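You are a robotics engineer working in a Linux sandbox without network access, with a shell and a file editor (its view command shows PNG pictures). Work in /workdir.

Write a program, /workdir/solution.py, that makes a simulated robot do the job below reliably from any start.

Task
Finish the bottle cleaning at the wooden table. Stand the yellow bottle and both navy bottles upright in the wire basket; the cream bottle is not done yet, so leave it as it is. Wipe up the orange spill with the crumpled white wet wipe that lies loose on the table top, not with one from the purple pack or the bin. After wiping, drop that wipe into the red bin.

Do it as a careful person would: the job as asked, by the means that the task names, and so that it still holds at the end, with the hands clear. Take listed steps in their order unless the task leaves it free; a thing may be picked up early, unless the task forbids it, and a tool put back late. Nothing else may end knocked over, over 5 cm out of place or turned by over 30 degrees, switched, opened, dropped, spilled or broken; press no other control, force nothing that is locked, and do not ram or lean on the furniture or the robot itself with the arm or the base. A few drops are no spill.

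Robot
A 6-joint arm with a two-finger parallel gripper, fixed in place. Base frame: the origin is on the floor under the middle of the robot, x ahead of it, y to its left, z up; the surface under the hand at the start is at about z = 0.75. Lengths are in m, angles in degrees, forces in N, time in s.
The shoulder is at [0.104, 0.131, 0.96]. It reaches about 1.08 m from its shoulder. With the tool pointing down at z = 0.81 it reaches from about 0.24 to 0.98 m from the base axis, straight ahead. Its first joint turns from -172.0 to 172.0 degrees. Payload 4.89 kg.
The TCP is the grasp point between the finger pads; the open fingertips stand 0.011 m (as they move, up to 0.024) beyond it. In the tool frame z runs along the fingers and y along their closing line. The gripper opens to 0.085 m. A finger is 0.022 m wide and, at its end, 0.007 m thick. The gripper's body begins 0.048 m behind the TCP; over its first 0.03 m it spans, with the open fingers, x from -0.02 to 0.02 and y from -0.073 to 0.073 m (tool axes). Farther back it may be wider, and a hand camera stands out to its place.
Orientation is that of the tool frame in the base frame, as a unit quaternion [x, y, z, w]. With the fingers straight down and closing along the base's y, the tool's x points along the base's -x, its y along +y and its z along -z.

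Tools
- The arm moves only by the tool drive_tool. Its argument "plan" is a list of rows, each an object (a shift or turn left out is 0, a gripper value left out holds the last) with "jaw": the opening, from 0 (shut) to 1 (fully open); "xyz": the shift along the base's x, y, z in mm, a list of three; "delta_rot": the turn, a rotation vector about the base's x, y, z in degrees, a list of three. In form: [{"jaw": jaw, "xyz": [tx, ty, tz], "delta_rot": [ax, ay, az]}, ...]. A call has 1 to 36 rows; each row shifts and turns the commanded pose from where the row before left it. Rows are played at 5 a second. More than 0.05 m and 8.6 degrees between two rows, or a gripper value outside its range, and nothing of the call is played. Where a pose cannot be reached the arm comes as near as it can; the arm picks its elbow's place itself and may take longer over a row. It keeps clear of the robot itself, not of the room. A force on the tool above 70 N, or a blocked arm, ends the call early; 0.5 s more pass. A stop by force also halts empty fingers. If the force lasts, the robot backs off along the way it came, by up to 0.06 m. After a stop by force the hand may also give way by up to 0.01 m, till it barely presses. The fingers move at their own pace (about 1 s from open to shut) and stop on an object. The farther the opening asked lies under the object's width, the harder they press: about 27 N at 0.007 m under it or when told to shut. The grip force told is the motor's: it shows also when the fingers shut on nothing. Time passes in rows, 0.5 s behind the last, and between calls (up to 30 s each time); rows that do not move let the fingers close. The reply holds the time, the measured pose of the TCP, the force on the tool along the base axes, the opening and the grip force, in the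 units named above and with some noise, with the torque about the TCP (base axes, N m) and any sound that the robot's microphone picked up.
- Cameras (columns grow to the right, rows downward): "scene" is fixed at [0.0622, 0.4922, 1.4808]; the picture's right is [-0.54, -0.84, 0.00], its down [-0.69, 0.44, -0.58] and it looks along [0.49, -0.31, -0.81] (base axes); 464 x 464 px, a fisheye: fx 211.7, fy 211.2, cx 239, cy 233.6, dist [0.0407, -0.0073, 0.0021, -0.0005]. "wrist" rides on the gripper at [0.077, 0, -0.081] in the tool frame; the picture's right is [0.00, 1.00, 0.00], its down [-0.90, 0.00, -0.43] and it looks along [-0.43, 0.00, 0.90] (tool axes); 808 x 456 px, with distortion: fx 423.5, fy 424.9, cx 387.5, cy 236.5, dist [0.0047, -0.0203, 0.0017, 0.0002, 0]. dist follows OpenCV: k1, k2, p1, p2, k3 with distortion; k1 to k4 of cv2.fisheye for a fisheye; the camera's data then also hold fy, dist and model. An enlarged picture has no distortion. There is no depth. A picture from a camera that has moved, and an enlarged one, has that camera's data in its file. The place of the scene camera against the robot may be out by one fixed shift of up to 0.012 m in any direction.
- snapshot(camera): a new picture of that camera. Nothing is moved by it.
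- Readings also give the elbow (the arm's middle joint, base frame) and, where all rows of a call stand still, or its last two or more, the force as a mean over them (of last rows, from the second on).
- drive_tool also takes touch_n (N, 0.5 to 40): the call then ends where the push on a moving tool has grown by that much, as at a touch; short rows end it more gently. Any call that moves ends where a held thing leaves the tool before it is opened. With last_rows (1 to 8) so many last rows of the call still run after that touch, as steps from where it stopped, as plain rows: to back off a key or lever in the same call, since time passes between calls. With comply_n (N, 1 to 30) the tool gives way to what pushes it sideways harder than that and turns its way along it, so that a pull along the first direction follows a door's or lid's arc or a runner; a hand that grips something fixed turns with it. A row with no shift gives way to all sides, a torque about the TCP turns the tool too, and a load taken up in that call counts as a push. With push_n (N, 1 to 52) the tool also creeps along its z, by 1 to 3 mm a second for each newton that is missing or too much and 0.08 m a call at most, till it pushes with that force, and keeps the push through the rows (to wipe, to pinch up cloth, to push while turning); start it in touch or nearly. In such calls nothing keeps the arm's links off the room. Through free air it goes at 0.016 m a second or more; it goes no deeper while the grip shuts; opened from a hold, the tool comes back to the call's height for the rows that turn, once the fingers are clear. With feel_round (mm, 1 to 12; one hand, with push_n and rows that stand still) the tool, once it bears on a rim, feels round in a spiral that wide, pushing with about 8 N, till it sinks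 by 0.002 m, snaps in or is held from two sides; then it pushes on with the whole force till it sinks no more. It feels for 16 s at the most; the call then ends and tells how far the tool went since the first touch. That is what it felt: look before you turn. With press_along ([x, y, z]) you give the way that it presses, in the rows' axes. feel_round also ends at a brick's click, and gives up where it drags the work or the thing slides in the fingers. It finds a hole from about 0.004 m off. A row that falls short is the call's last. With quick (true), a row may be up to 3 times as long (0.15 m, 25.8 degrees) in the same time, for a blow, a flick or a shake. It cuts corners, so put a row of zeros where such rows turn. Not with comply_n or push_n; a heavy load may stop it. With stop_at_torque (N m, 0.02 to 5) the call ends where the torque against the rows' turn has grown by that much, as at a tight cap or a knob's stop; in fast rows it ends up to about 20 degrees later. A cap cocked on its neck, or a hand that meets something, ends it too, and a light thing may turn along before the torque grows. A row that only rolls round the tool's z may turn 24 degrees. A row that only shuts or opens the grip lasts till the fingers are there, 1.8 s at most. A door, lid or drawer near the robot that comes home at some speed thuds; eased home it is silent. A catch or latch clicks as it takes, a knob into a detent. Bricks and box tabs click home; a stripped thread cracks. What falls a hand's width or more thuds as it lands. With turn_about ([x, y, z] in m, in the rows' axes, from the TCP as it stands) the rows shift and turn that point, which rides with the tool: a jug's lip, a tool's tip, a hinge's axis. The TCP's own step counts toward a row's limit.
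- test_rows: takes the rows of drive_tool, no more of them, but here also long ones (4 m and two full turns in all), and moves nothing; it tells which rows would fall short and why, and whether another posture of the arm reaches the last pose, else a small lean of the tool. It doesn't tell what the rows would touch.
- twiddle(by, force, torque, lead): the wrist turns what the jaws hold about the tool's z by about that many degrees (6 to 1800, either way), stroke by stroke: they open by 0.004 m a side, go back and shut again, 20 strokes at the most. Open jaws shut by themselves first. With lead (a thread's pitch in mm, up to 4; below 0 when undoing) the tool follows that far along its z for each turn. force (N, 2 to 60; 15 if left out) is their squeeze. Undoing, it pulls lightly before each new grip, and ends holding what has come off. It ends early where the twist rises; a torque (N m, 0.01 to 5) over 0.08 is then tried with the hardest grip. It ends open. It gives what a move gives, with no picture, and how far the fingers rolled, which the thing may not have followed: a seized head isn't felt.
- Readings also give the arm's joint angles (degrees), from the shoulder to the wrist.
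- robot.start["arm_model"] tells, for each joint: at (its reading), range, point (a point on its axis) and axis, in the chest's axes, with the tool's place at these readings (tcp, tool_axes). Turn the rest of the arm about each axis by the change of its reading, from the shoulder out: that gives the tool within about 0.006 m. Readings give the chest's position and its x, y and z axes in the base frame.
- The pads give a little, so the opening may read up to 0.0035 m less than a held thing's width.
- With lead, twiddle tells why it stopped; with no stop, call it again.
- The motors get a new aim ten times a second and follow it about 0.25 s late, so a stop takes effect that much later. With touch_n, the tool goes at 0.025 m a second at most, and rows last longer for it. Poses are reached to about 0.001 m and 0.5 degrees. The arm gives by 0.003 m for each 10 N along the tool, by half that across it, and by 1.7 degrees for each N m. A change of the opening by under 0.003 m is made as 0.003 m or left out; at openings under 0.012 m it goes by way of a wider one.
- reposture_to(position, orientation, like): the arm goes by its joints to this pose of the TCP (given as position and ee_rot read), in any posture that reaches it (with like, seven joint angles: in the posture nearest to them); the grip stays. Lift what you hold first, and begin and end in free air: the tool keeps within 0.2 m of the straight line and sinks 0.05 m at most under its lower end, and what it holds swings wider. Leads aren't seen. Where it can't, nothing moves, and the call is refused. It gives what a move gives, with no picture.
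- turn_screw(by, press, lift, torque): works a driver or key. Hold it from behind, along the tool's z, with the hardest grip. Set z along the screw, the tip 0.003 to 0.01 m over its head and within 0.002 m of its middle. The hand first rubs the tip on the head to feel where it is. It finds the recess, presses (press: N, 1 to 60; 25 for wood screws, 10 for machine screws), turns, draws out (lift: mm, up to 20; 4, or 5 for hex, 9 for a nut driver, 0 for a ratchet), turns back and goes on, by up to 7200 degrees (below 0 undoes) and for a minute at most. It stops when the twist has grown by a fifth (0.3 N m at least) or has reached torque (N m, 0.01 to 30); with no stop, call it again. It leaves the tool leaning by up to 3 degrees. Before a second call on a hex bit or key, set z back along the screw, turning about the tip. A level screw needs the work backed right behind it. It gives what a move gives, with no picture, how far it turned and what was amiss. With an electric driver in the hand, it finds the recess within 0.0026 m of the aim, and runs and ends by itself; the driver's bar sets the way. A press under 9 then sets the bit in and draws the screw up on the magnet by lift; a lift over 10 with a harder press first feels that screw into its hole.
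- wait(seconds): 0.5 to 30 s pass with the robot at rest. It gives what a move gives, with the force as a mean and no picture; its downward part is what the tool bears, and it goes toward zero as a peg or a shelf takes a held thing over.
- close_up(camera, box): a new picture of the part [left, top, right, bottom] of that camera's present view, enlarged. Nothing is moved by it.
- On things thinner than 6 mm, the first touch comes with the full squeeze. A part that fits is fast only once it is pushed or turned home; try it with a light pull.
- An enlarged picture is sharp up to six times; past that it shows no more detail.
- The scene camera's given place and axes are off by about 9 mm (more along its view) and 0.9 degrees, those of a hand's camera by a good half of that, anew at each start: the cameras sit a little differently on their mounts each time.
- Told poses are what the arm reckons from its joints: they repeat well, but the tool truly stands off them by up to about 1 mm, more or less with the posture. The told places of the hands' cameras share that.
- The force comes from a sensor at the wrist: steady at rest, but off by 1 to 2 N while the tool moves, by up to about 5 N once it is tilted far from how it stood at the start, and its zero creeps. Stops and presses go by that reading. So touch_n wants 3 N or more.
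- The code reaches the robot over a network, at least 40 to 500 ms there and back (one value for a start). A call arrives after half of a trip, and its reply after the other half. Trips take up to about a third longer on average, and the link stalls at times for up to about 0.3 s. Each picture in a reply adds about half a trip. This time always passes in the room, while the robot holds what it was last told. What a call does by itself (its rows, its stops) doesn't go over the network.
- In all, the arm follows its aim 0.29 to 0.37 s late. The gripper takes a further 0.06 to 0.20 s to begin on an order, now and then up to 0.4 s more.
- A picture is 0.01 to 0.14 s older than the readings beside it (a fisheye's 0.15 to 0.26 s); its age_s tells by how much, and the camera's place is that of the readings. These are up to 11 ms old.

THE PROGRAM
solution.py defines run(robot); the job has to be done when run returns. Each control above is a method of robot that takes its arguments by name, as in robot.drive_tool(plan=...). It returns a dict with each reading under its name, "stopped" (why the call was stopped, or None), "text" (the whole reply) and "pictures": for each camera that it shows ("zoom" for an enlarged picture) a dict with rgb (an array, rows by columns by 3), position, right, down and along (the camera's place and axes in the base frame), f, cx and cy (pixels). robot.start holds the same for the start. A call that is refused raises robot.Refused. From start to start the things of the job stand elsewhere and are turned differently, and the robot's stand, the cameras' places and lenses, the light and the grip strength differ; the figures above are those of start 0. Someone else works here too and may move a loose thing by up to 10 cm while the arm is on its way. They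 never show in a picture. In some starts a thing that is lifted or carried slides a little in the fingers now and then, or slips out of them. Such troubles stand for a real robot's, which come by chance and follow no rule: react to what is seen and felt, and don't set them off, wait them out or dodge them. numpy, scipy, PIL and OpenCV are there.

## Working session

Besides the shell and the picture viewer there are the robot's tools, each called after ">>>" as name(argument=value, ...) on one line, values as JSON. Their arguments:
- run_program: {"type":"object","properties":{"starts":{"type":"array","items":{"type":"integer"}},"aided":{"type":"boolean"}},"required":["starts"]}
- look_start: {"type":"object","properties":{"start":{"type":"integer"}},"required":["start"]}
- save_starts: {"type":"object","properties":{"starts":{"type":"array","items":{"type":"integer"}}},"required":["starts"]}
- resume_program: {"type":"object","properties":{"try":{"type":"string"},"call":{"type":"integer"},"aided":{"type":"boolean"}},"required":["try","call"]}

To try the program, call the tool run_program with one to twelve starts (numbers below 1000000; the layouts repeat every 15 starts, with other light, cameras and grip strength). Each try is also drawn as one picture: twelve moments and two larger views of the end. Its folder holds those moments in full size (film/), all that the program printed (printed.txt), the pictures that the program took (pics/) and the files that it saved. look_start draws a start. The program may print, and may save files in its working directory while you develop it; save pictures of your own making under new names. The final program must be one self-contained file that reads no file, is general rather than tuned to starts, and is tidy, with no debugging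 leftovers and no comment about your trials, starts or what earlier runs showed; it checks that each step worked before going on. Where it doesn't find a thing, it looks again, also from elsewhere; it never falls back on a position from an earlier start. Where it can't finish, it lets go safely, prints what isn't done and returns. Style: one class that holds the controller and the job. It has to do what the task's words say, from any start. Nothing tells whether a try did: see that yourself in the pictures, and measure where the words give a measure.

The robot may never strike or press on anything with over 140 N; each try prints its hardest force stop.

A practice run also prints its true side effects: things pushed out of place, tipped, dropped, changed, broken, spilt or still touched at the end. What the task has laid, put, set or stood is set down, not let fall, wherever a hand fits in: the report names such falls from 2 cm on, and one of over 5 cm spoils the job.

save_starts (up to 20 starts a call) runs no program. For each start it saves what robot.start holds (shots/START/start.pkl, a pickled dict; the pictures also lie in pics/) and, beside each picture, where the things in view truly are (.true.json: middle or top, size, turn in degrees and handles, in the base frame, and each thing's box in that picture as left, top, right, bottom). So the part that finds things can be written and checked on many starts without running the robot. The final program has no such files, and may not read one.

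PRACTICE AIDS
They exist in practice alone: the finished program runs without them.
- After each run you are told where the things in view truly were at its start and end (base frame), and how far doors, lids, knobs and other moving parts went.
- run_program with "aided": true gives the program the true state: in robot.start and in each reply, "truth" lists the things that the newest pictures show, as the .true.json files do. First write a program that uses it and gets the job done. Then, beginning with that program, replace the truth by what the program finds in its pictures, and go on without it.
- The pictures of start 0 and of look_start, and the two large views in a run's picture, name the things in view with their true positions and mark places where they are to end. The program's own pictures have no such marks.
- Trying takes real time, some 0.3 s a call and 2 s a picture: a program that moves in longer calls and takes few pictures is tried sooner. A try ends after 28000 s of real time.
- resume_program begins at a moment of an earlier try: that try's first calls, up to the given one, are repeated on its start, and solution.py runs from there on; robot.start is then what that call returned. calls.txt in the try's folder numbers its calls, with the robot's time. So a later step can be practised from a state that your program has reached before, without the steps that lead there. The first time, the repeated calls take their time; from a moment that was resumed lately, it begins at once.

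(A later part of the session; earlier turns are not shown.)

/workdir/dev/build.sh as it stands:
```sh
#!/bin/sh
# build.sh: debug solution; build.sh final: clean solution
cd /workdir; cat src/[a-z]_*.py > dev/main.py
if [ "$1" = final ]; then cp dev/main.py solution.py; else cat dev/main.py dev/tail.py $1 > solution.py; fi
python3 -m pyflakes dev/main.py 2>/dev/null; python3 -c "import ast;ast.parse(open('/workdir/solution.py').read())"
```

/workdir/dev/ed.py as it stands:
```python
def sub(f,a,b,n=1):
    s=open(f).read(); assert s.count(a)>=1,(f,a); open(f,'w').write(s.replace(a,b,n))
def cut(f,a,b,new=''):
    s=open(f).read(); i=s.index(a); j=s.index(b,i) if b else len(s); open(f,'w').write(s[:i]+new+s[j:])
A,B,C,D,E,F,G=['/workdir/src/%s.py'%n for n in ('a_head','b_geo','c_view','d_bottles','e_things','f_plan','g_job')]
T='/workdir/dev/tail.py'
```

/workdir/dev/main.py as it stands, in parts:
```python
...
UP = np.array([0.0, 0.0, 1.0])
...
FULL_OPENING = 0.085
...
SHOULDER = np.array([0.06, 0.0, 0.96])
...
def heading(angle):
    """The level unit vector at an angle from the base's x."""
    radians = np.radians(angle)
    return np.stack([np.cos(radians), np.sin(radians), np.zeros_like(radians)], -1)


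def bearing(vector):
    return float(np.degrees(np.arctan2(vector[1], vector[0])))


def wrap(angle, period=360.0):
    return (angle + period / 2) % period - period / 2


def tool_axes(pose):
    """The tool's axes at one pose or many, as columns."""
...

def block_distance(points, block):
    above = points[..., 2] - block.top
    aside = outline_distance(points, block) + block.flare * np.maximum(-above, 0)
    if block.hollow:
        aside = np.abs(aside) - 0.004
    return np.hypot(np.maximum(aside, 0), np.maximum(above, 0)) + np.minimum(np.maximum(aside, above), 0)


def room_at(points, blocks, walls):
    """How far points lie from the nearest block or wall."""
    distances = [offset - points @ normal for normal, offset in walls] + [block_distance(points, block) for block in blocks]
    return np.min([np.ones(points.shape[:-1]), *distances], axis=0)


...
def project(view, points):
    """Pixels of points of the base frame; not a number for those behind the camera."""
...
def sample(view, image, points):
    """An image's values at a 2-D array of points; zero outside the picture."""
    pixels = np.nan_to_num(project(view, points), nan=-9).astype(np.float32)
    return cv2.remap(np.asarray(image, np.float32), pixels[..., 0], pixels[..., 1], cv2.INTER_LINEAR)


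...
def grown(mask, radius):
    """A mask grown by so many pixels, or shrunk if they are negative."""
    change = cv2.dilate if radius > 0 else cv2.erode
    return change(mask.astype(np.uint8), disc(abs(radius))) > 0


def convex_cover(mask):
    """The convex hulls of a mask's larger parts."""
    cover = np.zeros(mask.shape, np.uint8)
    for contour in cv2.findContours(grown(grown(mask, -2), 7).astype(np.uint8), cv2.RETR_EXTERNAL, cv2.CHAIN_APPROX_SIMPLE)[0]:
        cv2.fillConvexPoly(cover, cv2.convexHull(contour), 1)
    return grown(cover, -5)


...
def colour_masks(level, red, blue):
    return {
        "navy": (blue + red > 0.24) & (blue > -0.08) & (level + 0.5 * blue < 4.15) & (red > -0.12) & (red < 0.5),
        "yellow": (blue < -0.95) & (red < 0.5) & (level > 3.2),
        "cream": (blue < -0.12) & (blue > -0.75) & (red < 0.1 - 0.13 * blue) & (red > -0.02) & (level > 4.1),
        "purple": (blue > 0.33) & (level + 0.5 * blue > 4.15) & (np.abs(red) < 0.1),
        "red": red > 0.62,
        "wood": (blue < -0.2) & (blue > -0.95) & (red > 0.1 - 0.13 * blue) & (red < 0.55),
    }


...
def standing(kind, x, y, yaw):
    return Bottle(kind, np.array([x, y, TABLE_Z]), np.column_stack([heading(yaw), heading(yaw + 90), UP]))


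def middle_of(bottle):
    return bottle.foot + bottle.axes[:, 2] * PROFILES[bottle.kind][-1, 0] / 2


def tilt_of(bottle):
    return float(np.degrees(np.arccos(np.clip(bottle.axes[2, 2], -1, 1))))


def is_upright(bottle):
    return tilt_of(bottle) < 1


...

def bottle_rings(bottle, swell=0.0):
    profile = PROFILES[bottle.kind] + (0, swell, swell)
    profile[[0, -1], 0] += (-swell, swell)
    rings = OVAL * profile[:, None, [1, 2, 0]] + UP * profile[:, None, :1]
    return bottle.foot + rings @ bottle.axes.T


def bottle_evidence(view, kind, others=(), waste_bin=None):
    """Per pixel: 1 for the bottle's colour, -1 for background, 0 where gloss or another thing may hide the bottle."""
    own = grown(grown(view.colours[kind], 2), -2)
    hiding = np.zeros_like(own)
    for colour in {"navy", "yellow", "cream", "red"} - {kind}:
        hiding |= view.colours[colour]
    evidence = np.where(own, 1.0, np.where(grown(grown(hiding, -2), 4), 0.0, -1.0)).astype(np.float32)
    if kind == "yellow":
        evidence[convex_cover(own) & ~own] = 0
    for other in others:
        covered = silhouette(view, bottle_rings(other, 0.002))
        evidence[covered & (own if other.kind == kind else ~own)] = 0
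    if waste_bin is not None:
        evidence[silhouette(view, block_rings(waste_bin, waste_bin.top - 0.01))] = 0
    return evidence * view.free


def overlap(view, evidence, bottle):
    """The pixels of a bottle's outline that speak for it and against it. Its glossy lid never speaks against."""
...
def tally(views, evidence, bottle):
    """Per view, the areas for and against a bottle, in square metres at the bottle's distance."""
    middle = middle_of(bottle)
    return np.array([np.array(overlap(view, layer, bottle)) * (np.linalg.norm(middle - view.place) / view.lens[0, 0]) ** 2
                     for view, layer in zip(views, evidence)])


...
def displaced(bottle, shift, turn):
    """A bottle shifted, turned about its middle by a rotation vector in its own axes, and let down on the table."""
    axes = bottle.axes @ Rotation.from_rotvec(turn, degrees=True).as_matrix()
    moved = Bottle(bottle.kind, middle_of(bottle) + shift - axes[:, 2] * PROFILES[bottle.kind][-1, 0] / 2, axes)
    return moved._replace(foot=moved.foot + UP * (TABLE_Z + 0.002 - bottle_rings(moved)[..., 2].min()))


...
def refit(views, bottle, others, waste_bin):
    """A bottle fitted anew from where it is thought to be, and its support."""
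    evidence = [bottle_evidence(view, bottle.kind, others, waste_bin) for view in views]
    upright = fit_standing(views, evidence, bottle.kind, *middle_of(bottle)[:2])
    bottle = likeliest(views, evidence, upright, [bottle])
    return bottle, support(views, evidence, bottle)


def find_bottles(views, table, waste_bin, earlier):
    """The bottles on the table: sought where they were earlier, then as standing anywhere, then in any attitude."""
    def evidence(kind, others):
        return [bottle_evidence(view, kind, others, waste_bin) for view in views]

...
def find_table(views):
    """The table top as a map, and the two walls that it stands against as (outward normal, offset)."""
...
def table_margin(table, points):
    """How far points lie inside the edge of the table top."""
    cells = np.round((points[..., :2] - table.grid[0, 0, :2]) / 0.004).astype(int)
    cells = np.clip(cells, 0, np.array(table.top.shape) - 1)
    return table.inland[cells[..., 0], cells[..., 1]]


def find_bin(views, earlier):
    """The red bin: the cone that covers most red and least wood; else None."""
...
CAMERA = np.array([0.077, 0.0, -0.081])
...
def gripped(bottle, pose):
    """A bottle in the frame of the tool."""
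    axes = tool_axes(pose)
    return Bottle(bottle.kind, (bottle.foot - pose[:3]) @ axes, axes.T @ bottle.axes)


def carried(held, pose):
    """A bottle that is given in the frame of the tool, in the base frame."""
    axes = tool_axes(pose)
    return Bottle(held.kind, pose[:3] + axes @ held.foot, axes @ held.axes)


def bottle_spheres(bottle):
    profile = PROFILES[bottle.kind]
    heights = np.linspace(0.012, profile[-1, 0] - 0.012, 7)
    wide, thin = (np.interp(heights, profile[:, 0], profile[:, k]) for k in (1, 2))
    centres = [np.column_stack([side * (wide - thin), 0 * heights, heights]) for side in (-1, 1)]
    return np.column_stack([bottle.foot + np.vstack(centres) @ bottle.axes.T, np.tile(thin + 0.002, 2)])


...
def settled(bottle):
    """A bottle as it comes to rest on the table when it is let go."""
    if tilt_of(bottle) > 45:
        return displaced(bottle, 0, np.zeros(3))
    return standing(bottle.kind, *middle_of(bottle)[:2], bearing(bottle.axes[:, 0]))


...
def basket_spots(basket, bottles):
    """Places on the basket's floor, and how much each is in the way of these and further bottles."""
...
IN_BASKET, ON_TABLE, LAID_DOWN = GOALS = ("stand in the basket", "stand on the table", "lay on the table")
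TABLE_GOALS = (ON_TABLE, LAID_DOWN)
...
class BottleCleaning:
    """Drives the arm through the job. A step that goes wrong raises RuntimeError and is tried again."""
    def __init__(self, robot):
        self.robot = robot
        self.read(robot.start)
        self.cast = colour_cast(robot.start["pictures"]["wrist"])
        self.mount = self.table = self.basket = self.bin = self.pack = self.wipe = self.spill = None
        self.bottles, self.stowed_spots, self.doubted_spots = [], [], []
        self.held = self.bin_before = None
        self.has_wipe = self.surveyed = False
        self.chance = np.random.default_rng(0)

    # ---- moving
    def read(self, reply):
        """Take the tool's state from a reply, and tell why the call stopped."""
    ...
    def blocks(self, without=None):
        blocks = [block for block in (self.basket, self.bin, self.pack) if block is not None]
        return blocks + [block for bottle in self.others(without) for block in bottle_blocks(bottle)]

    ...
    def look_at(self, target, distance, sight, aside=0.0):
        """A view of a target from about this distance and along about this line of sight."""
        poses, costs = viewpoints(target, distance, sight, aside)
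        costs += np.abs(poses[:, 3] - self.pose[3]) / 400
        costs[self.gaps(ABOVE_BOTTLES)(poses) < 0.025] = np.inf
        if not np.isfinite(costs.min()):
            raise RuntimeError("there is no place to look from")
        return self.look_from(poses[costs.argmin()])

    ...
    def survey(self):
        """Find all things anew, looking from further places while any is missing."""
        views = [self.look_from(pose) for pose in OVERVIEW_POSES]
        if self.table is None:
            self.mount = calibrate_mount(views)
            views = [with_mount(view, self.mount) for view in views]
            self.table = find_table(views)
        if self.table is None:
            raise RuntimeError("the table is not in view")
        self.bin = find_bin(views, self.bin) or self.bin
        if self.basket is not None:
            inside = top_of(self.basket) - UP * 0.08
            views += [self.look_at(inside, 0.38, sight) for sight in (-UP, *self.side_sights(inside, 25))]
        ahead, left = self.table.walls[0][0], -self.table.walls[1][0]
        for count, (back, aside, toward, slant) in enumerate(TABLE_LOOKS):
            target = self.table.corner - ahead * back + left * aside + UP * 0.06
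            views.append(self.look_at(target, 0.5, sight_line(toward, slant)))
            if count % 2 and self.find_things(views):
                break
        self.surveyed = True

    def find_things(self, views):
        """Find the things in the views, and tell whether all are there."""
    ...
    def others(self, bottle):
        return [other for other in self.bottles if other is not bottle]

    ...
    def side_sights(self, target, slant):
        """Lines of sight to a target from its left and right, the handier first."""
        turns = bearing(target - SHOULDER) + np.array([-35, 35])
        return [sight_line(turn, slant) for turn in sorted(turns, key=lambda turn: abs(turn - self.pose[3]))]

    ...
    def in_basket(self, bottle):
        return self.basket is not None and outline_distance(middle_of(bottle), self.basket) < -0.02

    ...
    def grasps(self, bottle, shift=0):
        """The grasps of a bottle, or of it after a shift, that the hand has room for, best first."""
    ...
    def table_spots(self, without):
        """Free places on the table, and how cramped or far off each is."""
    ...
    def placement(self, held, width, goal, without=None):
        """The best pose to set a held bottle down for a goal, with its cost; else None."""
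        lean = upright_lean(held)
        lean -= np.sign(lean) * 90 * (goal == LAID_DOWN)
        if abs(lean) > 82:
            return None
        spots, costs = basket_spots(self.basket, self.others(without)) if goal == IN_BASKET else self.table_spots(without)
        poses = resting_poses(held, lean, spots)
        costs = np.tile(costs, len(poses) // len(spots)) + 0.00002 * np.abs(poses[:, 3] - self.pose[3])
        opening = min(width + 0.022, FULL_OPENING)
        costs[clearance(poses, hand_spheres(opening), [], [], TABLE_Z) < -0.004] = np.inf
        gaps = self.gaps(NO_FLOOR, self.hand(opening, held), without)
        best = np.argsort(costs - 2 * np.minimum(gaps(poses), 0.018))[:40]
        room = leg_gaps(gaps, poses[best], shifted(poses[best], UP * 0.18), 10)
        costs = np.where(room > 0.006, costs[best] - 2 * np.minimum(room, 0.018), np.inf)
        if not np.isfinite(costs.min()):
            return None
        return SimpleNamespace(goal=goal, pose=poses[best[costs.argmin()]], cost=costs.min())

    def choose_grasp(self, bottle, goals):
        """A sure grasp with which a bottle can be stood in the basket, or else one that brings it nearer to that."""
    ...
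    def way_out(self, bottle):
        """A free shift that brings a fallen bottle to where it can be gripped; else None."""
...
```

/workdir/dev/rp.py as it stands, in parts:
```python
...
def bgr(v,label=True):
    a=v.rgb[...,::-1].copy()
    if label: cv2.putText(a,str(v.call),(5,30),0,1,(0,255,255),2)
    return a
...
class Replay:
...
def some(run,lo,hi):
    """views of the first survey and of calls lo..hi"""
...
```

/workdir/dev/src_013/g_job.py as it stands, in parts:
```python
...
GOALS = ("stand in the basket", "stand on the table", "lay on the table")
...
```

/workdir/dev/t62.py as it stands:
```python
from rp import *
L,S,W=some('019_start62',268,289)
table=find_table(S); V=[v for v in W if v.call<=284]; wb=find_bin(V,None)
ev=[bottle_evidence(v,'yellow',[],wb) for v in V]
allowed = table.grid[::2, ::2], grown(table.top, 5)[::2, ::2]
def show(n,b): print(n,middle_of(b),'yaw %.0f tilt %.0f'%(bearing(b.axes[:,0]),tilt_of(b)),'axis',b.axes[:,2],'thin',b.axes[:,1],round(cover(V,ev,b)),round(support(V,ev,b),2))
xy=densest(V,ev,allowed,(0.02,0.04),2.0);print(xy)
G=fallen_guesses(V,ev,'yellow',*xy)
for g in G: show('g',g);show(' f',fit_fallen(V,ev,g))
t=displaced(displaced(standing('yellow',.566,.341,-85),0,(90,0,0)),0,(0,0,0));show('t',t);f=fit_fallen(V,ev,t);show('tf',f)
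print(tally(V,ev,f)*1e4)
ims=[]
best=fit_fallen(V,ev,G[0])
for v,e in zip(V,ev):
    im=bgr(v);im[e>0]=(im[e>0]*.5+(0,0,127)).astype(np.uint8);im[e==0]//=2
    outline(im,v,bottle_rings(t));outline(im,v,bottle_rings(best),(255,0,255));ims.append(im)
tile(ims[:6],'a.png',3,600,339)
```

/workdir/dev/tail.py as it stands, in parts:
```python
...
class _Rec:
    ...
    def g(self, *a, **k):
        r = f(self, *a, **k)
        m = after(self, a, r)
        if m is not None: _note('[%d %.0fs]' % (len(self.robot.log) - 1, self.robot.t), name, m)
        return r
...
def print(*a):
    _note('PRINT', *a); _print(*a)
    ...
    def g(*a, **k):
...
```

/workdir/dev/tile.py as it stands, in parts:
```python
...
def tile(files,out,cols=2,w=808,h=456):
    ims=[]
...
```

View /workdir/dev/a.png

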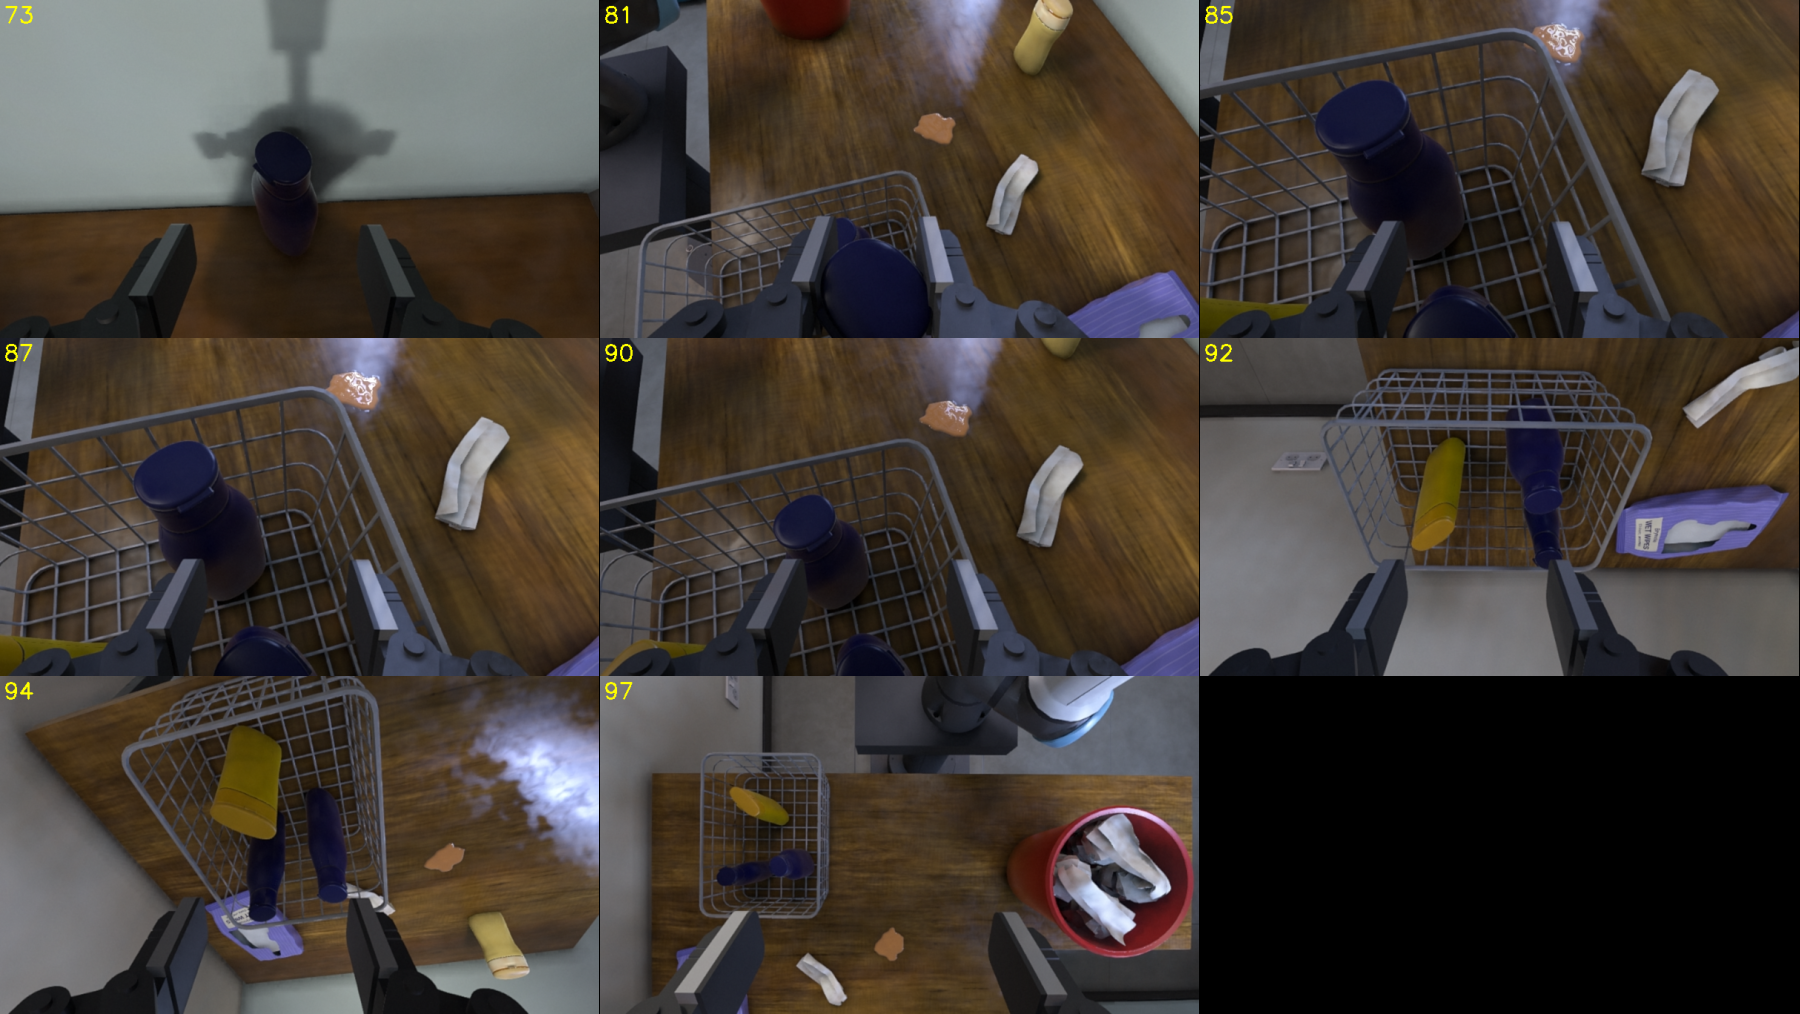

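```bash
cd /workdir/dev; cp -r ../src src_019; python3 - <<'E'
from ed import *
sub(C,'''        "cream": (blue < -0.12)''','''        "washed yellow": (blue < -0.3) & (red < 0.11 - 0.15 * blue) & (red > -0.02) & (level > 3.5),
        "cream": (blue < -0.12)''')
sub(D,'''    if kind == "yellow":
        evidence[convex_cover(own) & ~own] = 0
''','''    if kind == "yellow":
        glossy = ndimage.binary_propagation(grown(own, -2), mask=own | grown(grown(view.colours["washed yellow"], -2), 2))
        evidence[convex_cover(own | glossy) & ~own] = 0
        evidence[glossy] = 1
''')
sub(G,'''        costs += np.abs(poses[:, 3] - self.pose[3]) / 400
''','''        costs += np.abs(poses[:, 3] - self.pose[3]) / 400
        if self.bin is not None:
            rays = np.linspace(target, poses[:, :3] + tool_axes(poses) @ CAMERA, 9)[2:]
            costs += 20 * np.maximum(0.07 - block_distance(rays, self.bin).min(0), 0)
''')
sub(G,'''"""A view of a target from about this distance and along about this line of sight."""''','''"""A view of a target from about this distance and along about this line of sight, past the bin."""''')
sub(G,'''        ahead, left = self.table.walls[0][0]''','''        views += [self.look_at(middle_of(bottle), 0.35, -UP) for bottle in self.bottles if not is_upright(bottle)]
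        ahead, left = self.table.walls[0][0]''')
sub(G,'''        opening = min(width + 0.022, FULL_OPENING)
''','''        if goal == LAID_DOWN:
            beyond_lid = poses[:, :3] + tool_axes(poses) @ (middle_of(held) + 0.12 * held.axes[:, 2]) + UP * 0.1
            room = room_at(beyond_lid, self.blocks(without), self.table.walls)
            costs += self.chance.uniform(0, 0.005, len(costs)) - 0.4 * np.minimum(room, 0.16)
        opening = min(width + 0.022, FULL_OPENING)
''')
E
sh build.sh; python3 t62.py
cat > t_moves.py <<'E'
from rp import *
def job(run):
    L,S,_=some(run,0,0);j=BottleCleaning(Replay(L));j.table=find_table(S[:4]);j.find_things(S);return j
rng=np.random.default_rng(1)
for run in sys.argv[2:]:
    j=job(run);cream=[b for b in j.bottles if b.kind=='cream'];out=[]
    def free(b):
        s=bottle_spheres(b)
        return (room_at(s[:,:3],j.blocks(),j.table.walls)-s[:,3]).min()>-.002 and table_margin(j.table,middle_of(b))>.02 and not j.in_basket(b)
    for n in range(int(sys.argv[1])):
        while True:
            j.bottles=list(cream);b=displaced(standing(rng.choice(['navy','yellow']),rng.uniform(.3,1.05),rng.uniform(-.55,.4),rng.uniform(-180,180)),0,(90,0,0))
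            if free(b): break
        s='%s(%.2f %.2f %.0f):'%(b.kind[0],*middle_of(b)[:2],bearing(b.axes[:,2]))
        for k in range(7):
            j.bottles=cream+[b];j.pose=np.array([.6,0,1.2,0,0.])
            if not j.grasps(b):
                w=j.way_out(b)
                if w is None: s+='X';break
                b=b._replace(foot=b.foot+w);s+='d';continue
            try: g=j.choose_grasp(b,GOALS)
            except RuntimeError: s+='E';break
            h=gripped(b,g.pose);j.pose=g.pose;j.bottles=list(cream)
            p=next(filter(None,(j.placement(h,g.width,goal) for goal in (GOALS if g.sure else TABLE_GOALS))))
            b=settled(carried(h,p.pose));s+='BTL'[GOALS.index(p.goal)]
            if p.goal==IN_BASKET: break
        out.append(s)
    print(run,' '.join(s.split(':')[1] if s.endswith((':TB',':LTB',':dTB')) else s for s in out),flush=True)
E
python3 t_moves.py 14 019_start60 019_start62 019_start63 & python3 t_moves.py 14 019_start61 019_start64 017_start53; wait
```

```text
[0.596 0.328]
g [0.566 0.31  0.802] yaw -75 tilt 65 axis [-0.875 -0.235  0.423] thin [0.408 0.109 0.906] 8356 0.76
 f [0.562 0.335 0.779] yaw -79 tilt 83 axis [-0.972 -0.204  0.118] thin [ 0.136 -0.076  0.988] 13470 0.87
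g [0.566 0.31  0.798] yaw 105 tilt 115 axis [ 0.875  0.235 -0.423] thin [0.408 0.109 0.906] 7493 0.73
 f [0.567 0.333 0.782] yaw 103 tilt 102 axis [ 0.952  0.23  -0.203] thin [ 0.215 -0.03   0.976] 12377 0.84
g [0.566 0.322 0.771] yaw -75 tilt 90 axis [-0.966 -0.259 -0.   ] thin [-0. -0.  1.] 6686 0.68
 f [0.561 0.332 0.783] yaw -77 tilt 80 axis [-0.955 -0.24   0.174] thin [ 0.186 -0.027  0.982] 13242 0.87
g [0.566 0.322 0.771] yaw 105 tilt 90 axis [0.966 0.259 0.   ] thin [-0. -0.  1.] 5869 0.66
 f [0.568 0.34  0.773] yaw 99 tilt 95 axis [ 0.984  0.155 -0.084] thin [ 0.096 -0.069  0.993] 12641 0.83
t [0.566 0.341 0.771] yaw -85 tilt 90 axis [-0.996 -0.087  0.   ] thin [0. 0. 1.] 13138 0.85
tf [0.564 0.341 0.772] yaw -83 tilt 90 axis [-0.992 -0.124  0.005] thin [ 0.021 -0.129  0.991] 13650 0.86
[[176.188   3.21 ]
 [107.856   1.911]
 [  0.      0.   ]
 [120.074   2.306]
 [139.543   9.957]
 [ 82.943  72.7  ]
 [ 20.987  17.19 ]
 [  0.      0.   ]
 [  0.      0.   ]]
019_start60 TB TB TB TB TB TB LTB LTB LTB TB TB LTB TB dTB
019_start61 TB TB LTB TB TB TB TB LTB TB TB TB LTB TB dTB
019_start64 TB LTB TB TB TB TB y(0.31 -0.08 80):dLTB LTB TB LTB TB TB TB LTB
019_start62 TB TB TB LTB TB TB TB TB TB LTB TB TB n(0.32 0.23 112):X TB
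019_start63 TB LTB TB LTB TB TB TB LTB TB TB TB TB TB TB
017_start53 LTB TB TB TB dTB TB LTB TB TB TB y(0.79 0.01 114):LLTB TB LTB TB
```

```bash
cd /workdir/dev; python3 - <<'E'
from ed import *
sub(G,'''        turns = bearing(target - SHOULDER) + np.array([-35, 35])''','''        turns = bearing(target - SHOULDER) + self.look_turn + np.array([-35, 35])''')
sub(G,'''        self.chance = np.random.default_rng(0)
''','''        self.chance, self.look_turn = np.random.default_rng(0), 0.0
''')
sub(G,'''                self.surveyed = False
        return False''','''                self.surveyed, self.look_turn = False, self.chance.uniform(-35, 35)
        return False''')
E
sh build.sh
cat > t_yel.py <<'E'
from rp import *
import main
for run in sys.argv[1:]:
    L,S,W=some(run,15,130);table=find_table(S[:4]);wb=find_bin(S,None)
    T=[t for v in S for t in v.truth]
    B=find_bottles(S,table,wb,[])
    def err(b):
        t=min((t for t in T if t['name']==b.kind+' bottle'),key=lambda t:np.linalg.norm(middle_of(b)-t['centre']),default=None)
        return '%s?'%b.kind[0] if t is None else '%s %.0f/%.0f t%.0f'%(b.kind[0],1000*np.linalg.norm((middle_of(b)-t['centre'])[:2]),wrap(bearing(b.axes[:,0])-t['yaw'],180),tilt_of(b))
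    y=[b for b in B if b.kind=='yellow'][0]
    ok=[v for v in W if any(t['name']=='yellow bottle' and np.linalg.norm(middle_of(y)-t['centre'])<.015 for t in v.truth) and np.linalg.norm(v.place-middle_of(y))<.45][-3:]
    f,sh=refit(ok,y,[b for b in B if b is not y],wb)
    print(run,' | '.join(err(b) for b in B),'close',len(ok),err(f),round(sh,2),flush=True)
E
python3 t_yel.py 017_start50 017_start51 017_start52 017_start53 017_start54 & python3 t_yel.py 017_start55 018_start56 018_start57 018_start58 018_start59; wait
```

```text
017_start55 n 2/2 t0 | n 1/-1 t0 | y 2/8 t0 | c 1/0 t0 close 3 y 1/6 t0 1.0
017_start50 n 1/4 t0 | n 3/-3 t0 | y 2/6 t0 | c 0/-1 t0 close 3 y 1/12 t0 0.99
018_start56 n 3/-1 t0 | n 3/-4 t0 | y 0/9 t0 | c 2/2 t0 close 3 y 1/4 t0 1.0
017_start51 n 1/-4 t0 | n 3/8 t0 | y 0/11 t0 | c 3/-3 t0 close 3 y 1/6 t0 1.0
018_start57 n 3/2 t0 | n 3/4 t0 | y 5/-4 t0 | c 3/7 t0 close 3 y 4/2 t0 1.0
017_start52 n 1/-4 t0 | n 1/5 t0 | y 3/3 t0 | c 1/-2 t0 close 3 y 1/6 t0 0.99
017_start53 n 3/-1 t0 | n 3/-3 t0 | y 3/4 t0 | c 2/-0 t0 close 2 y 3/-23 t0 0.0
018_start58 n 1/1 t0 | n 3/-4 t0 | y 1/-6 t0 | c 1/-2 t0 close 3 y 1/-4 t0 1.0
017_start54 n 5/-6 t0 | n 4/-2 t0 | y 5/21 t0 | c 3/-6 t0 close 3 y 2/3 t0 1.0
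018_start59 n 3/0 t0 | n 1/1 t0 | y 2/9 t0 | c 1/0 t0 close 3 y 1/1 t0 1.0
```

```bash
cd /workdir/dev; mkdir -p /tmp/old; cat src_019/[a-z]_*.py > /tmp/old/main.py; sed 's#/workdir/dev.)#/workdir/dev"); sys.path.insert(0,"/tmp/old")#; s#sys.path.insert(0,.\/workdir#sys.path.insert(0,"/workdir#' rp.py > /tmp/old/rp.py; cp t_yel.py /tmp/old/; cd /tmp/old; head -3 rp.py; python3 t_yel.py 017_start50 017_start51 017_start52 017_start53 017_start54 & python3 t_yel.py 017_start55 018_start56 018_start57 018_start58 018_start59; wait
```

```text
"""replay helpers: log(run) -> list of (name, kwargs, reply); views(run, mount); Replay robot"""
import sys; sys.path.insert(0,"/workdir/dev"); sys.path.insert(0,"/tmp/old")
import pickle,glob,time,os
017_start55 n 2/2 t0 | n 1/-1 t0 | y 3/6 t0 | c 1/0 t0 close 3 y 1/6 t0 0.99
017_start50 n 1/4 t0 | n 3/-3 t0 | y 4/-1 t0 | c 0/-1 t0 close 3 y 1/4 t0 0.99
018_start56 n 3/-1 t0 | n 3/-4 t0 | y 0/7 t0 | c 2/2 t0 close 3 y 0/4 t0 0.99
017_start51 n 1/-4 t0 | n 3/8 t0 | y 1/9 t0 | c 3/-3 t0 close 3 y 1/4 t0 0.99
018_start57 n 3/2 t0 | n 3/4 t0 | y 4/-2 t0 | c 3/7 t0 close 3 y 3/2 t0 0.99
017_start52 n 1/-4 t0 | n 1/5 t0 | y 3/2 t0 | c 1/-2 t0 close 3 y 2/3 t0 0.99
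017_start53 n 3/-1 t0 | n 3/-3 t0 | y 3/-0 t0 | c 2/-0 t0 close 2 y 3/-23 t0 0.0
018_start58 n 1/1 t0 | n 3/-4 t0 | y 2/1 t0 | c 1/-2 t0 close 3 y 2/-1 t0 0.99
017_start54 n 5/-6 t0 | n 4/-2 t0 | y 2/4 t0 | c 3/-6 t0 close 3 y 2/1 t0 1.0
018_start59 n 3/0 t0 | n 1/1 t0 | y 3/4 t0 | c 1/0 t0 close 3 y 2/-1 t0 0.99
```

```bash
cd /workdir/dev; cat > t_ev.py <<'E'
from rp import *
L,S,W=some('017_start50',15,130);table=find_table(S[:4]);wb=find_bin(S,None)
B=find_bottles(S,table,wb,[]);y=[b for b in B if b.kind=='yellow'][0]
ok=[v for v in W if any(t['name']=='yellow bottle' and np.linalg.norm(middle_of(y)-t['centre'])<.015 for t in v.truth) and np.linalg.norm(v.place-middle_of(y))<.45][-3:]
L,S2,W=some('017_start54',15,16)
ims=[]
for v in ok+[S2[i] for i in (1,3,5)]:
    e=bottle_evidence(v,'yellow');own=grown(grown(v.colours['yellow'],2),-2)
    im=bgr(v);im[(e>0)&~own]=(0,0,255);im[e==0]//=2;ims.append(im)
tile(ims,'a.png',3,600,339)
E
python3 t_ev.py && echo ok
```

```text
ok
```

View /workdir/dev/a.png

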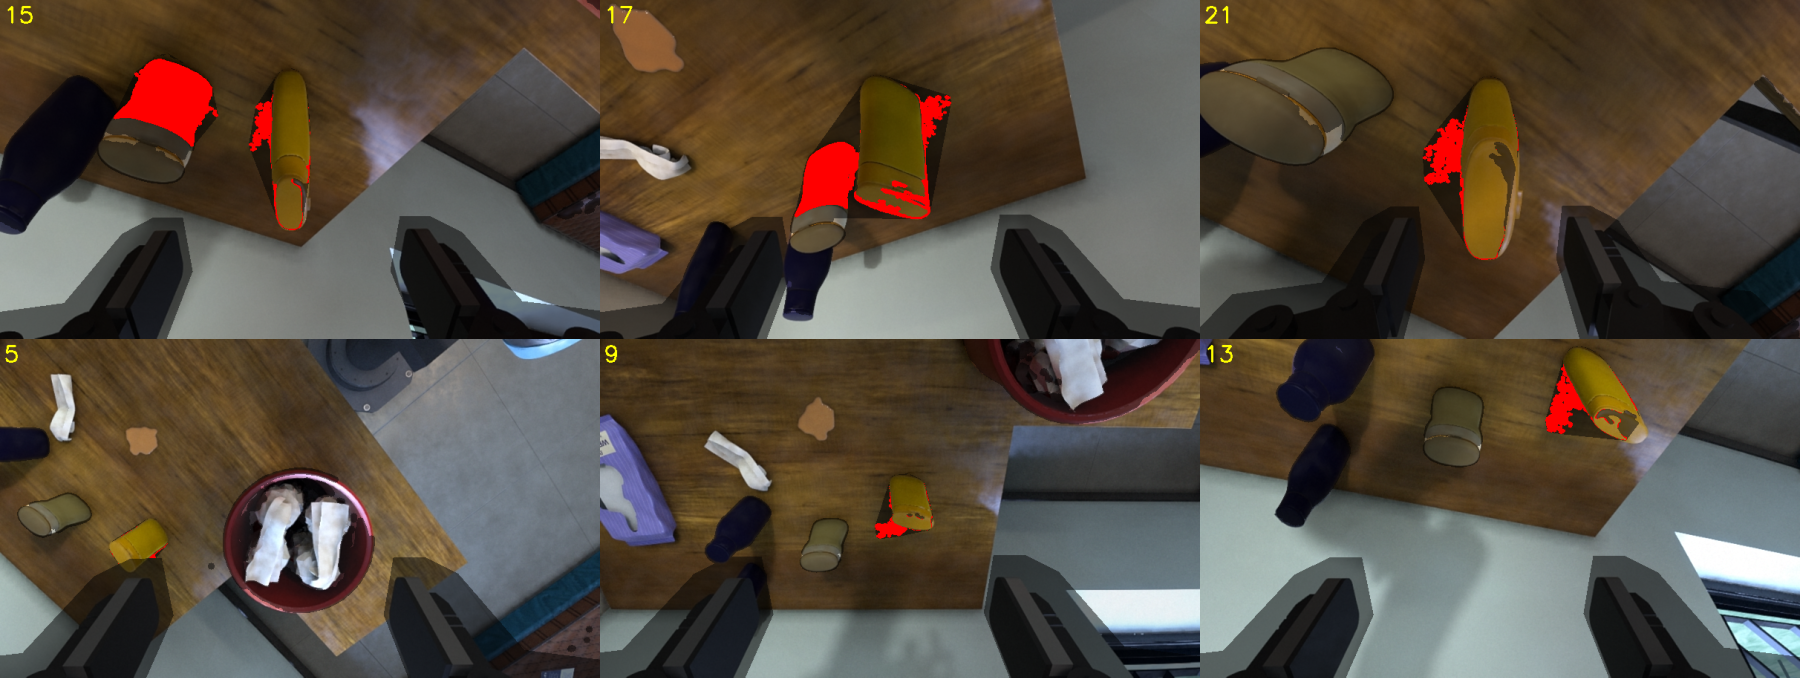

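```bash
cd /workdir/dev; python3 - <<'E'
from ed import *
sub(C,'''(blue < -0.3) & (red < 0.11 - 0.15 * blue) & (red > -0.02) & (level > 3.5)''','''(blue < -0.2) & (red < 0.07 - 0.1 * blue) & (red > -0.02) & (level > 4.2)''')
E
sh build.sh; python3 t62.py | head -12;  python3 t_yel.py 017_start50 017_start51 017_start52 017_start53 017_start54 & python3 t_yel.py 017_start55 018_start56 018_start57 018_start58 018_start59; wait
```

```text
[0.58  0.328]
g [0.562 0.31  0.802] yaw -75 tilt 65 axis [-0.875 -0.235  0.423] thin [0.408 0.109 0.906] 7519 0.74
 f [0.562 0.327 0.793] yaw -71 tilt 73 axis [-0.896 -0.328  0.298] thin [0.301 0.045 0.953] 11403 0.85
g [0.562 0.31  0.798] yaw 105 tilt 115 axis [ 0.875  0.235 -0.423] thin [0.408 0.109 0.906] 5998 0.69
 f [0.569 0.327 0.793] yaw 110 tilt 110 axis [ 0.876  0.345 -0.337] thin [0.349 0.029 0.937] 10120 0.81
g [0.562 0.298 0.821] yaw -60 tilt 45 axis [-0.612 -0.354  0.707] thin [0.612 0.354 0.707] 5861 0.81
 f [0.565 0.322 0.799] yaw -68 tilt 67 axis [-0.843 -0.376  0.385] thin [0.381 0.089 0.92 ] 11082 0.86
g [0.562 0.322 0.771] yaw -75 tilt 90 axis [-0.966 -0.259 -0.   ] thin [-0. -0.  1.] 5334 0.65
 f [0.561 0.332 0.783] yaw -77 tilt 80 axis [-0.955 -0.241  0.174] thin [ 0.19  -0.041  0.981] 11610 0.84
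t [0.566 0.341 0.771] yaw -85 tilt 90 axis [-0.996 -0.087  0.   ] thin [0. 0. 1.] 10815 0.8
tf [0.563 0.341 0.771] yaw -83 tilt 90 axis [-0.991 -0.131  0.006] thin [ 0.015 -0.071  0.997] 11453 0.81
[[149.32    9.852]
017_start55 n 2/2 t0 | n 1/-1 t0 | y 3/6 t0 | c 1/0 t0 close 3 y 1/6 t0 0.99
017_start50 n 1/4 t0 | n 3/-3 t0 | y 4/-1 t0 | c 0/-1 t0 close 3 y 1/5 t0 0.99
018_start56 n 3/-1 t0 | n 3/-4 t0 | y 0/7 t0 | c 2/2 t0 close 3 y 0/4 t0 0.99
017_start51 n 1/-4 t0 | n 3/8 t0 | y 1/9 t0 | c 3/-3 t0 close 3 y 1/4 t0 0.99
018_start57 n 3/2 t0 | n 3/4 t0 | y 4/-2 t0 | c 3/7 t0 close 3 y 4/3 t0 0.99
017_start52 n 1/-4 t0 | n 1/5 t0 | y 3/2 t0 | c 1/-2 t0 close 3 y 1/3 t0 0.99
018_start58 n 1/1 t0 | n 3/-4 t0 | y 3/-4 t0 | c 1/-2 t0 close 3 y 2/-2 t0 0.99
017_start53 n 3/-1 t0 | n 3/-3 t0 | y 3/-1 t0 | c 2/-0 t0 close 2 y 3/-23 t0 0.0
017_start54 n 5/-6 t0 | n 4/-2 t0 | y 2/4 t0 | c 3/-6 t0 close 3 y 1/1 t0 1.0
018_start59 n 3/0 t0 | n 1/1 t0 | y 3/4 t0 | c 1/0 t0 close 3 y 1/-2 t0 1.0
```

```bash
cd /workdir; python3 -m pycodestyle --version 2>&1 | head -1; python3 -m pyflakes --version 2>&1 | head -1; awk 'length>120{print FILENAME":"FNR": "length": "$0}' src/*.py; grep -n -B2 '^# -----' dev/main.py | grep -v '^--$' | cut -c1-60; python3 - <<'E'
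import ast,re
s=open('/workdir/dev/main.py').read();t=ast.parse(s)
names=[n.name for n in ast.walk(t) if isinstance(n,ast.FunctionDef)]+[x.id for n in t.body if isinstance(n,ast.Assign) for tg in n.targets for x in ast.walk(tg) if isinstance(x,ast.Name)]
print([n for n in names if len(re.findall(r'\b'+n+r'\b',s))<2])
print('no doc',[n.name for n in ast.walk(t) if isinstance(n,ast.FunctionDef) and not ast.get_docstring(n) and len(n.body)>2])
E
```

```text
python3.13: No module named pycodestyle
python3.13: No module named pyflakes
src/b_geo.py:119: 124:     distances = [offset - points @ normal for normal, offset in walls] + [block_distance(points, block) for block in blocks]
src/c_view.py:56: 127:     for contour in cv2.findContours(grown(grown(mask, -2), 7).astype(np.uint8), cv2.RETR_EXTERNAL, cv2.CHAIN_APPROX_SIMPLE)[0]:
src/c_view.py:152: 124:                 shift = np.linalg.solve(bend, [(p[2, 1] - p[0, 1]) / 2, (p[1, 2] - p[1, 0]) / 2]) + (r - search, c - search)
src/c_view.py:154: 121:                 matches.append((a, b, project(views[a], grid[i, j]), project(views[b], there), np.linalg.cholesky(bend)))
src/d_bottles.py:52: 122:         glossy = ndimage.binary_propagation(grown(own, -2), mask=own | grown(grown(view.colours["washed yellow"], -2), 2))
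src/d_bottles.py:84: 122:     return np.array([np.array(overlap(view, layer, bottle)) * (np.linalg.norm(middle - view.place) / view.lens[0, 0]) ** 2
src/d_bottles.py:174: 122:     ends = middle_of(bottle) + UP * 0.013 + np.outer((-1, 1), np.linspace(0.046, 0.07, 49))[..., None] * bottle.axes[:, 2]
src/e_things.py:57: 124:         options = [(normal, np.percentile(points @ normal, 99.9)) for normal in heading(facing + np.arange(-20, 20.1, 0.5))]
src/e_things.py:92: 123:     votes = sum(sample(view, view.colours["red"] & view.free, grid + UP * z) for view in views for z in (0.05, 0.14, 0.23))
src/e_things.py:197: 122:     """The points round a wiped spill that are still orange, or that no view shows; None if there are none to speak of."""
src/f_plan.py:12: 124:     "yellow": [(90 + skew, off, 0.0004 * abs(skew) + 0.3 * off) for skew in range(-24, 25, 8) for off in (0, 0.01, 0.018)] +
src/f_plan.py:194: 122:     crowding = sum(np.maximum(0.14 - np.linalg.norm((spots - middle_of(bottle))[:, :2], axis=1), 0) for bottle in bottles)
src/g_job.py:284: 122:         spots, costs = basket_spots(self.basket, self.others(without)) if goal == IN_BASKET else self.table_spots(without)
src/g_job.py:591: 122:         results = {"standing the bottles in the basket": stowed, "wiping up the spill": wiped, "binning the wipe": binned}
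18-
19-
20:# -------------------------------------------------------
152-    return np.where(reached, gaps, -1.0)
153-
154:# ------------------------------------------------------
329-
330-
331:# ------------------------------------------------------
586-
587-
588:# ------------------------------------------------------
817-
818-
819:# ------------------------------------------------------
1034-    return np.array(corners)
1035-
1036:# -----------------------------------------------------
['__init__']
no doc ['block_distance', 'bottle_rings', 'bottle_spheres', 'misfit', 'wall', 'areas', 'brightness', '__init__']
```

```bash
cd /workdir/dev; python3 - <<'E'
from ed import *
sub(B,'''    distances = [offset - points @ normal for normal, offset in walls] + [block_distance(points, block) for block in blocks]
    return np.min([np.ones(points.shape[:-1]), *distances], axis=0)''','''    to_walls = [offset - points @ normal for normal, offset in walls]
    to_blocks = [block_distance(points, block) for block in blocks]
    return np.min([np.ones(points.shape[:-1]), *to_walls, *to_blocks], axis=0)''')
sub(B,'''def block_distance(points, block):
''','''def block_distance(points, block):
    """How far points lie from a block; of a hollow one only the wall counts."""
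''')
sub(C,'''    cover = np.zeros(mask.shape, np.uint8)
    for contour in cv2.findContours(grown(grown(mask, -2), 7).astype(np.uint8), cv2.RETR_EXTERNAL, cv2.CHAIN_APPROX_SIMPLE)[0]:
        cv2.fillConvexPoly(cover, cv2.convexHull(contour), 1)
    return grown(cover, -5)''','''    hulls = grown(grown(mask, -2), 7).astype(np.uint8)
    for contour in cv2.findContours(hulls, cv2.RETR_EXTERNAL, cv2.CHAIN_APPROX_SIMPLE)[0]:
        cv2.fillConvexPoly(hulls, cv2.convexHull(contour), 1)
    return grown(hulls, -5)''')
sub(C,'''                shift = np.linalg.solve(bend, [(p[2, 1] - p[0, 1]) / 2, (p[1, 2] - p[1, 0]) / 2]) + (r - search, c - search)
                there = grid[i, j] + np.r_[shift * step, 0]
                matches.append((a, b, project(views[a], grid[i, j]), project(views[b], there), np.linalg.cholesky(bend)))''','''                peak = np.linalg.solve(bend, [(p[2, 1] - p[0, 1]) / 2, (p[1, 2] - p[1, 0]) / 2]) + (r, c)
                here, there = grid[i, j], grid[i, j] + np.r_[(peak - search) * step, 0]
                matches.append((a, b, project(views[a], here), project(views[b], there), np.linalg.cholesky(bend)))''')
sub(D,'''        glossy = ndimage.binary_propagation(grown(own, -2), mask=own | grown(grown(view.colours["washed yellow"], -2), 2))
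''','''        washed = grown(grown(view.colours["washed yellow"], -2), 2)
        glossy = ndimage.binary_propagation(grown(own, -2), mask=own | washed)
''')
sub(D,'''    middle = middle_of(bottle)
    return np.array([np.array(overlap(view, layer, bottle)) * (np.linalg.norm(middle - view.place) / view.lens[0, 0]) ** 2
                     for view, layer in zip(views, evidence)])''','''    pixels = np.array([overlap(view, layer, bottle) for view, layer in zip(views, evidence)])
    sizes = np.array([np.linalg.norm(middle_of(bottle) - view.place) / view.lens[0, 0] for view in views])
    return pixels * sizes[:, None] ** 2''')
sub(D,'''    ends = middle_of(bottle) + UP * 0.013 + np.outer((-1, 1), np.linspace(0.046, 0.07, 49))[..., None] * bottle.axes[:, 2]
''','''    along = np.outer((-1, 1), np.linspace(0.046, 0.07, 49))
    ends = middle_of(bottle) + UP * 0.013 + along[..., None] * bottle.axes[:, 2]
''')
sub(D,'''def bottle_rings(bottle, swell=0.0):
''','''def bottle_rings(bottle, swell=0.0):
    """Points round each cross-section of a bottle, swollen by a margin."""
''')
sub(E,'''        options = [(normal, np.percentile(points @ normal, 99.9)) for normal in heading(facing + np.arange(-20, 20.1, 0.5))]
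''','''        normals = heading(facing + np.arange(-20, 20.1, 0.5))
        options = [(normal, np.percentile(points @ normal, 99.9)) for normal in normals]
''')
sub(E,'''    votes = sum(sample(view, view.colours["red"] & view.free, grid + UP * z) for view in views for z in (0.05, 0.14, 0.23))
''','''    votes = sum(sample(view, view.colours["red"] & view.free, grid + UP * z)
                for view in views for z in (0.05, 0.14, 0.23))
''')
sub(E,'''that are still orange, or that no view shows; None if there are none to speak of.''','''that are still orange or that no view shows; None if it is clean.''')
sub(F,'''    "yellow": [(90 + skew, off, 0.0004 * abs(skew) + 0.3 * off) for skew in range(-24, 25, 8) for off in (0, 0.01, 0.018)] +
              [(0, 0.0, 0.016)],''','''    "yellow": [(90 + skew, off, 0.0004 * abs(skew) + 0.3 * off)
               for skew in range(-24, 25, 8) for off in (0, 0.01, 0.018)] + [(0, 0.0, 0.016)],''')
sub(F,'''    crowding = sum(np.maximum(0.14 - np.linalg.norm((spots - middle_of(bottle))[:, :2], axis=1), 0) for bottle in bottles)
''','''    apart = [np.linalg.norm((spots - middle_of(bottle))[:, :2], axis=1) for bottle in bottles]
    crowding = sum(np.maximum(0.14 - distances, 0) for distances in apart)
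''')
sub(F,'''def bottle_spheres(bottle):
''','''def bottle_spheres(bottle):
    """Spheres that cover a bottle."""
''')
sub(G,'''        spots, costs = basket_spots(self.basket, self.others(without)) if goal == IN_BASKET else self.table_spots(without)
''','''        if goal == IN_BASKET:
            spots, costs = basket_spots(self.basket, self.others(without))
        else:
            spots, costs = self.table_spots(without)
''')
sub(G,'''        results = {"standing the bottles in the basket": stowed, "wiping up the spill": wiped, "binning the wipe": binned}
        undone = [step for step, done in results.items() if not done]''','''        steps = {"standing the bottles in the basket": stowed, "wiping up the spill": wiped, "binning the wipe": binned}
        undone = [step for step, done in steps.items() if not done]''')
sub(G,'''        """The best pose to set a held bottle down for a goal, with its cost; else None."""''','''        """The best pose to set a held bottle down for a goal, with its cost; else None.

        A bottle that is laid down points its lid into the open, from where the hand can then stand it up.
        """''')
for f in (A,B,C,D,E,F):
    s=open(f).read().rstrip('\n')+'\n\n\n';open(f,'w').write(s)
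s=open(G).read().rstrip('\n')+'\n';open(G,'w').write(s)
E
sh build.sh; awk 'length>120{print FILENAME":"FNR": "length}' main.py
python3 t_yel.py 017_start50
```

```text
017_start50 n 1/4 t0 | n 3/-3 t0 | y 4/-1 t0 | c 0/-1 t0 close 3 y 1/5 t0 0.99
```

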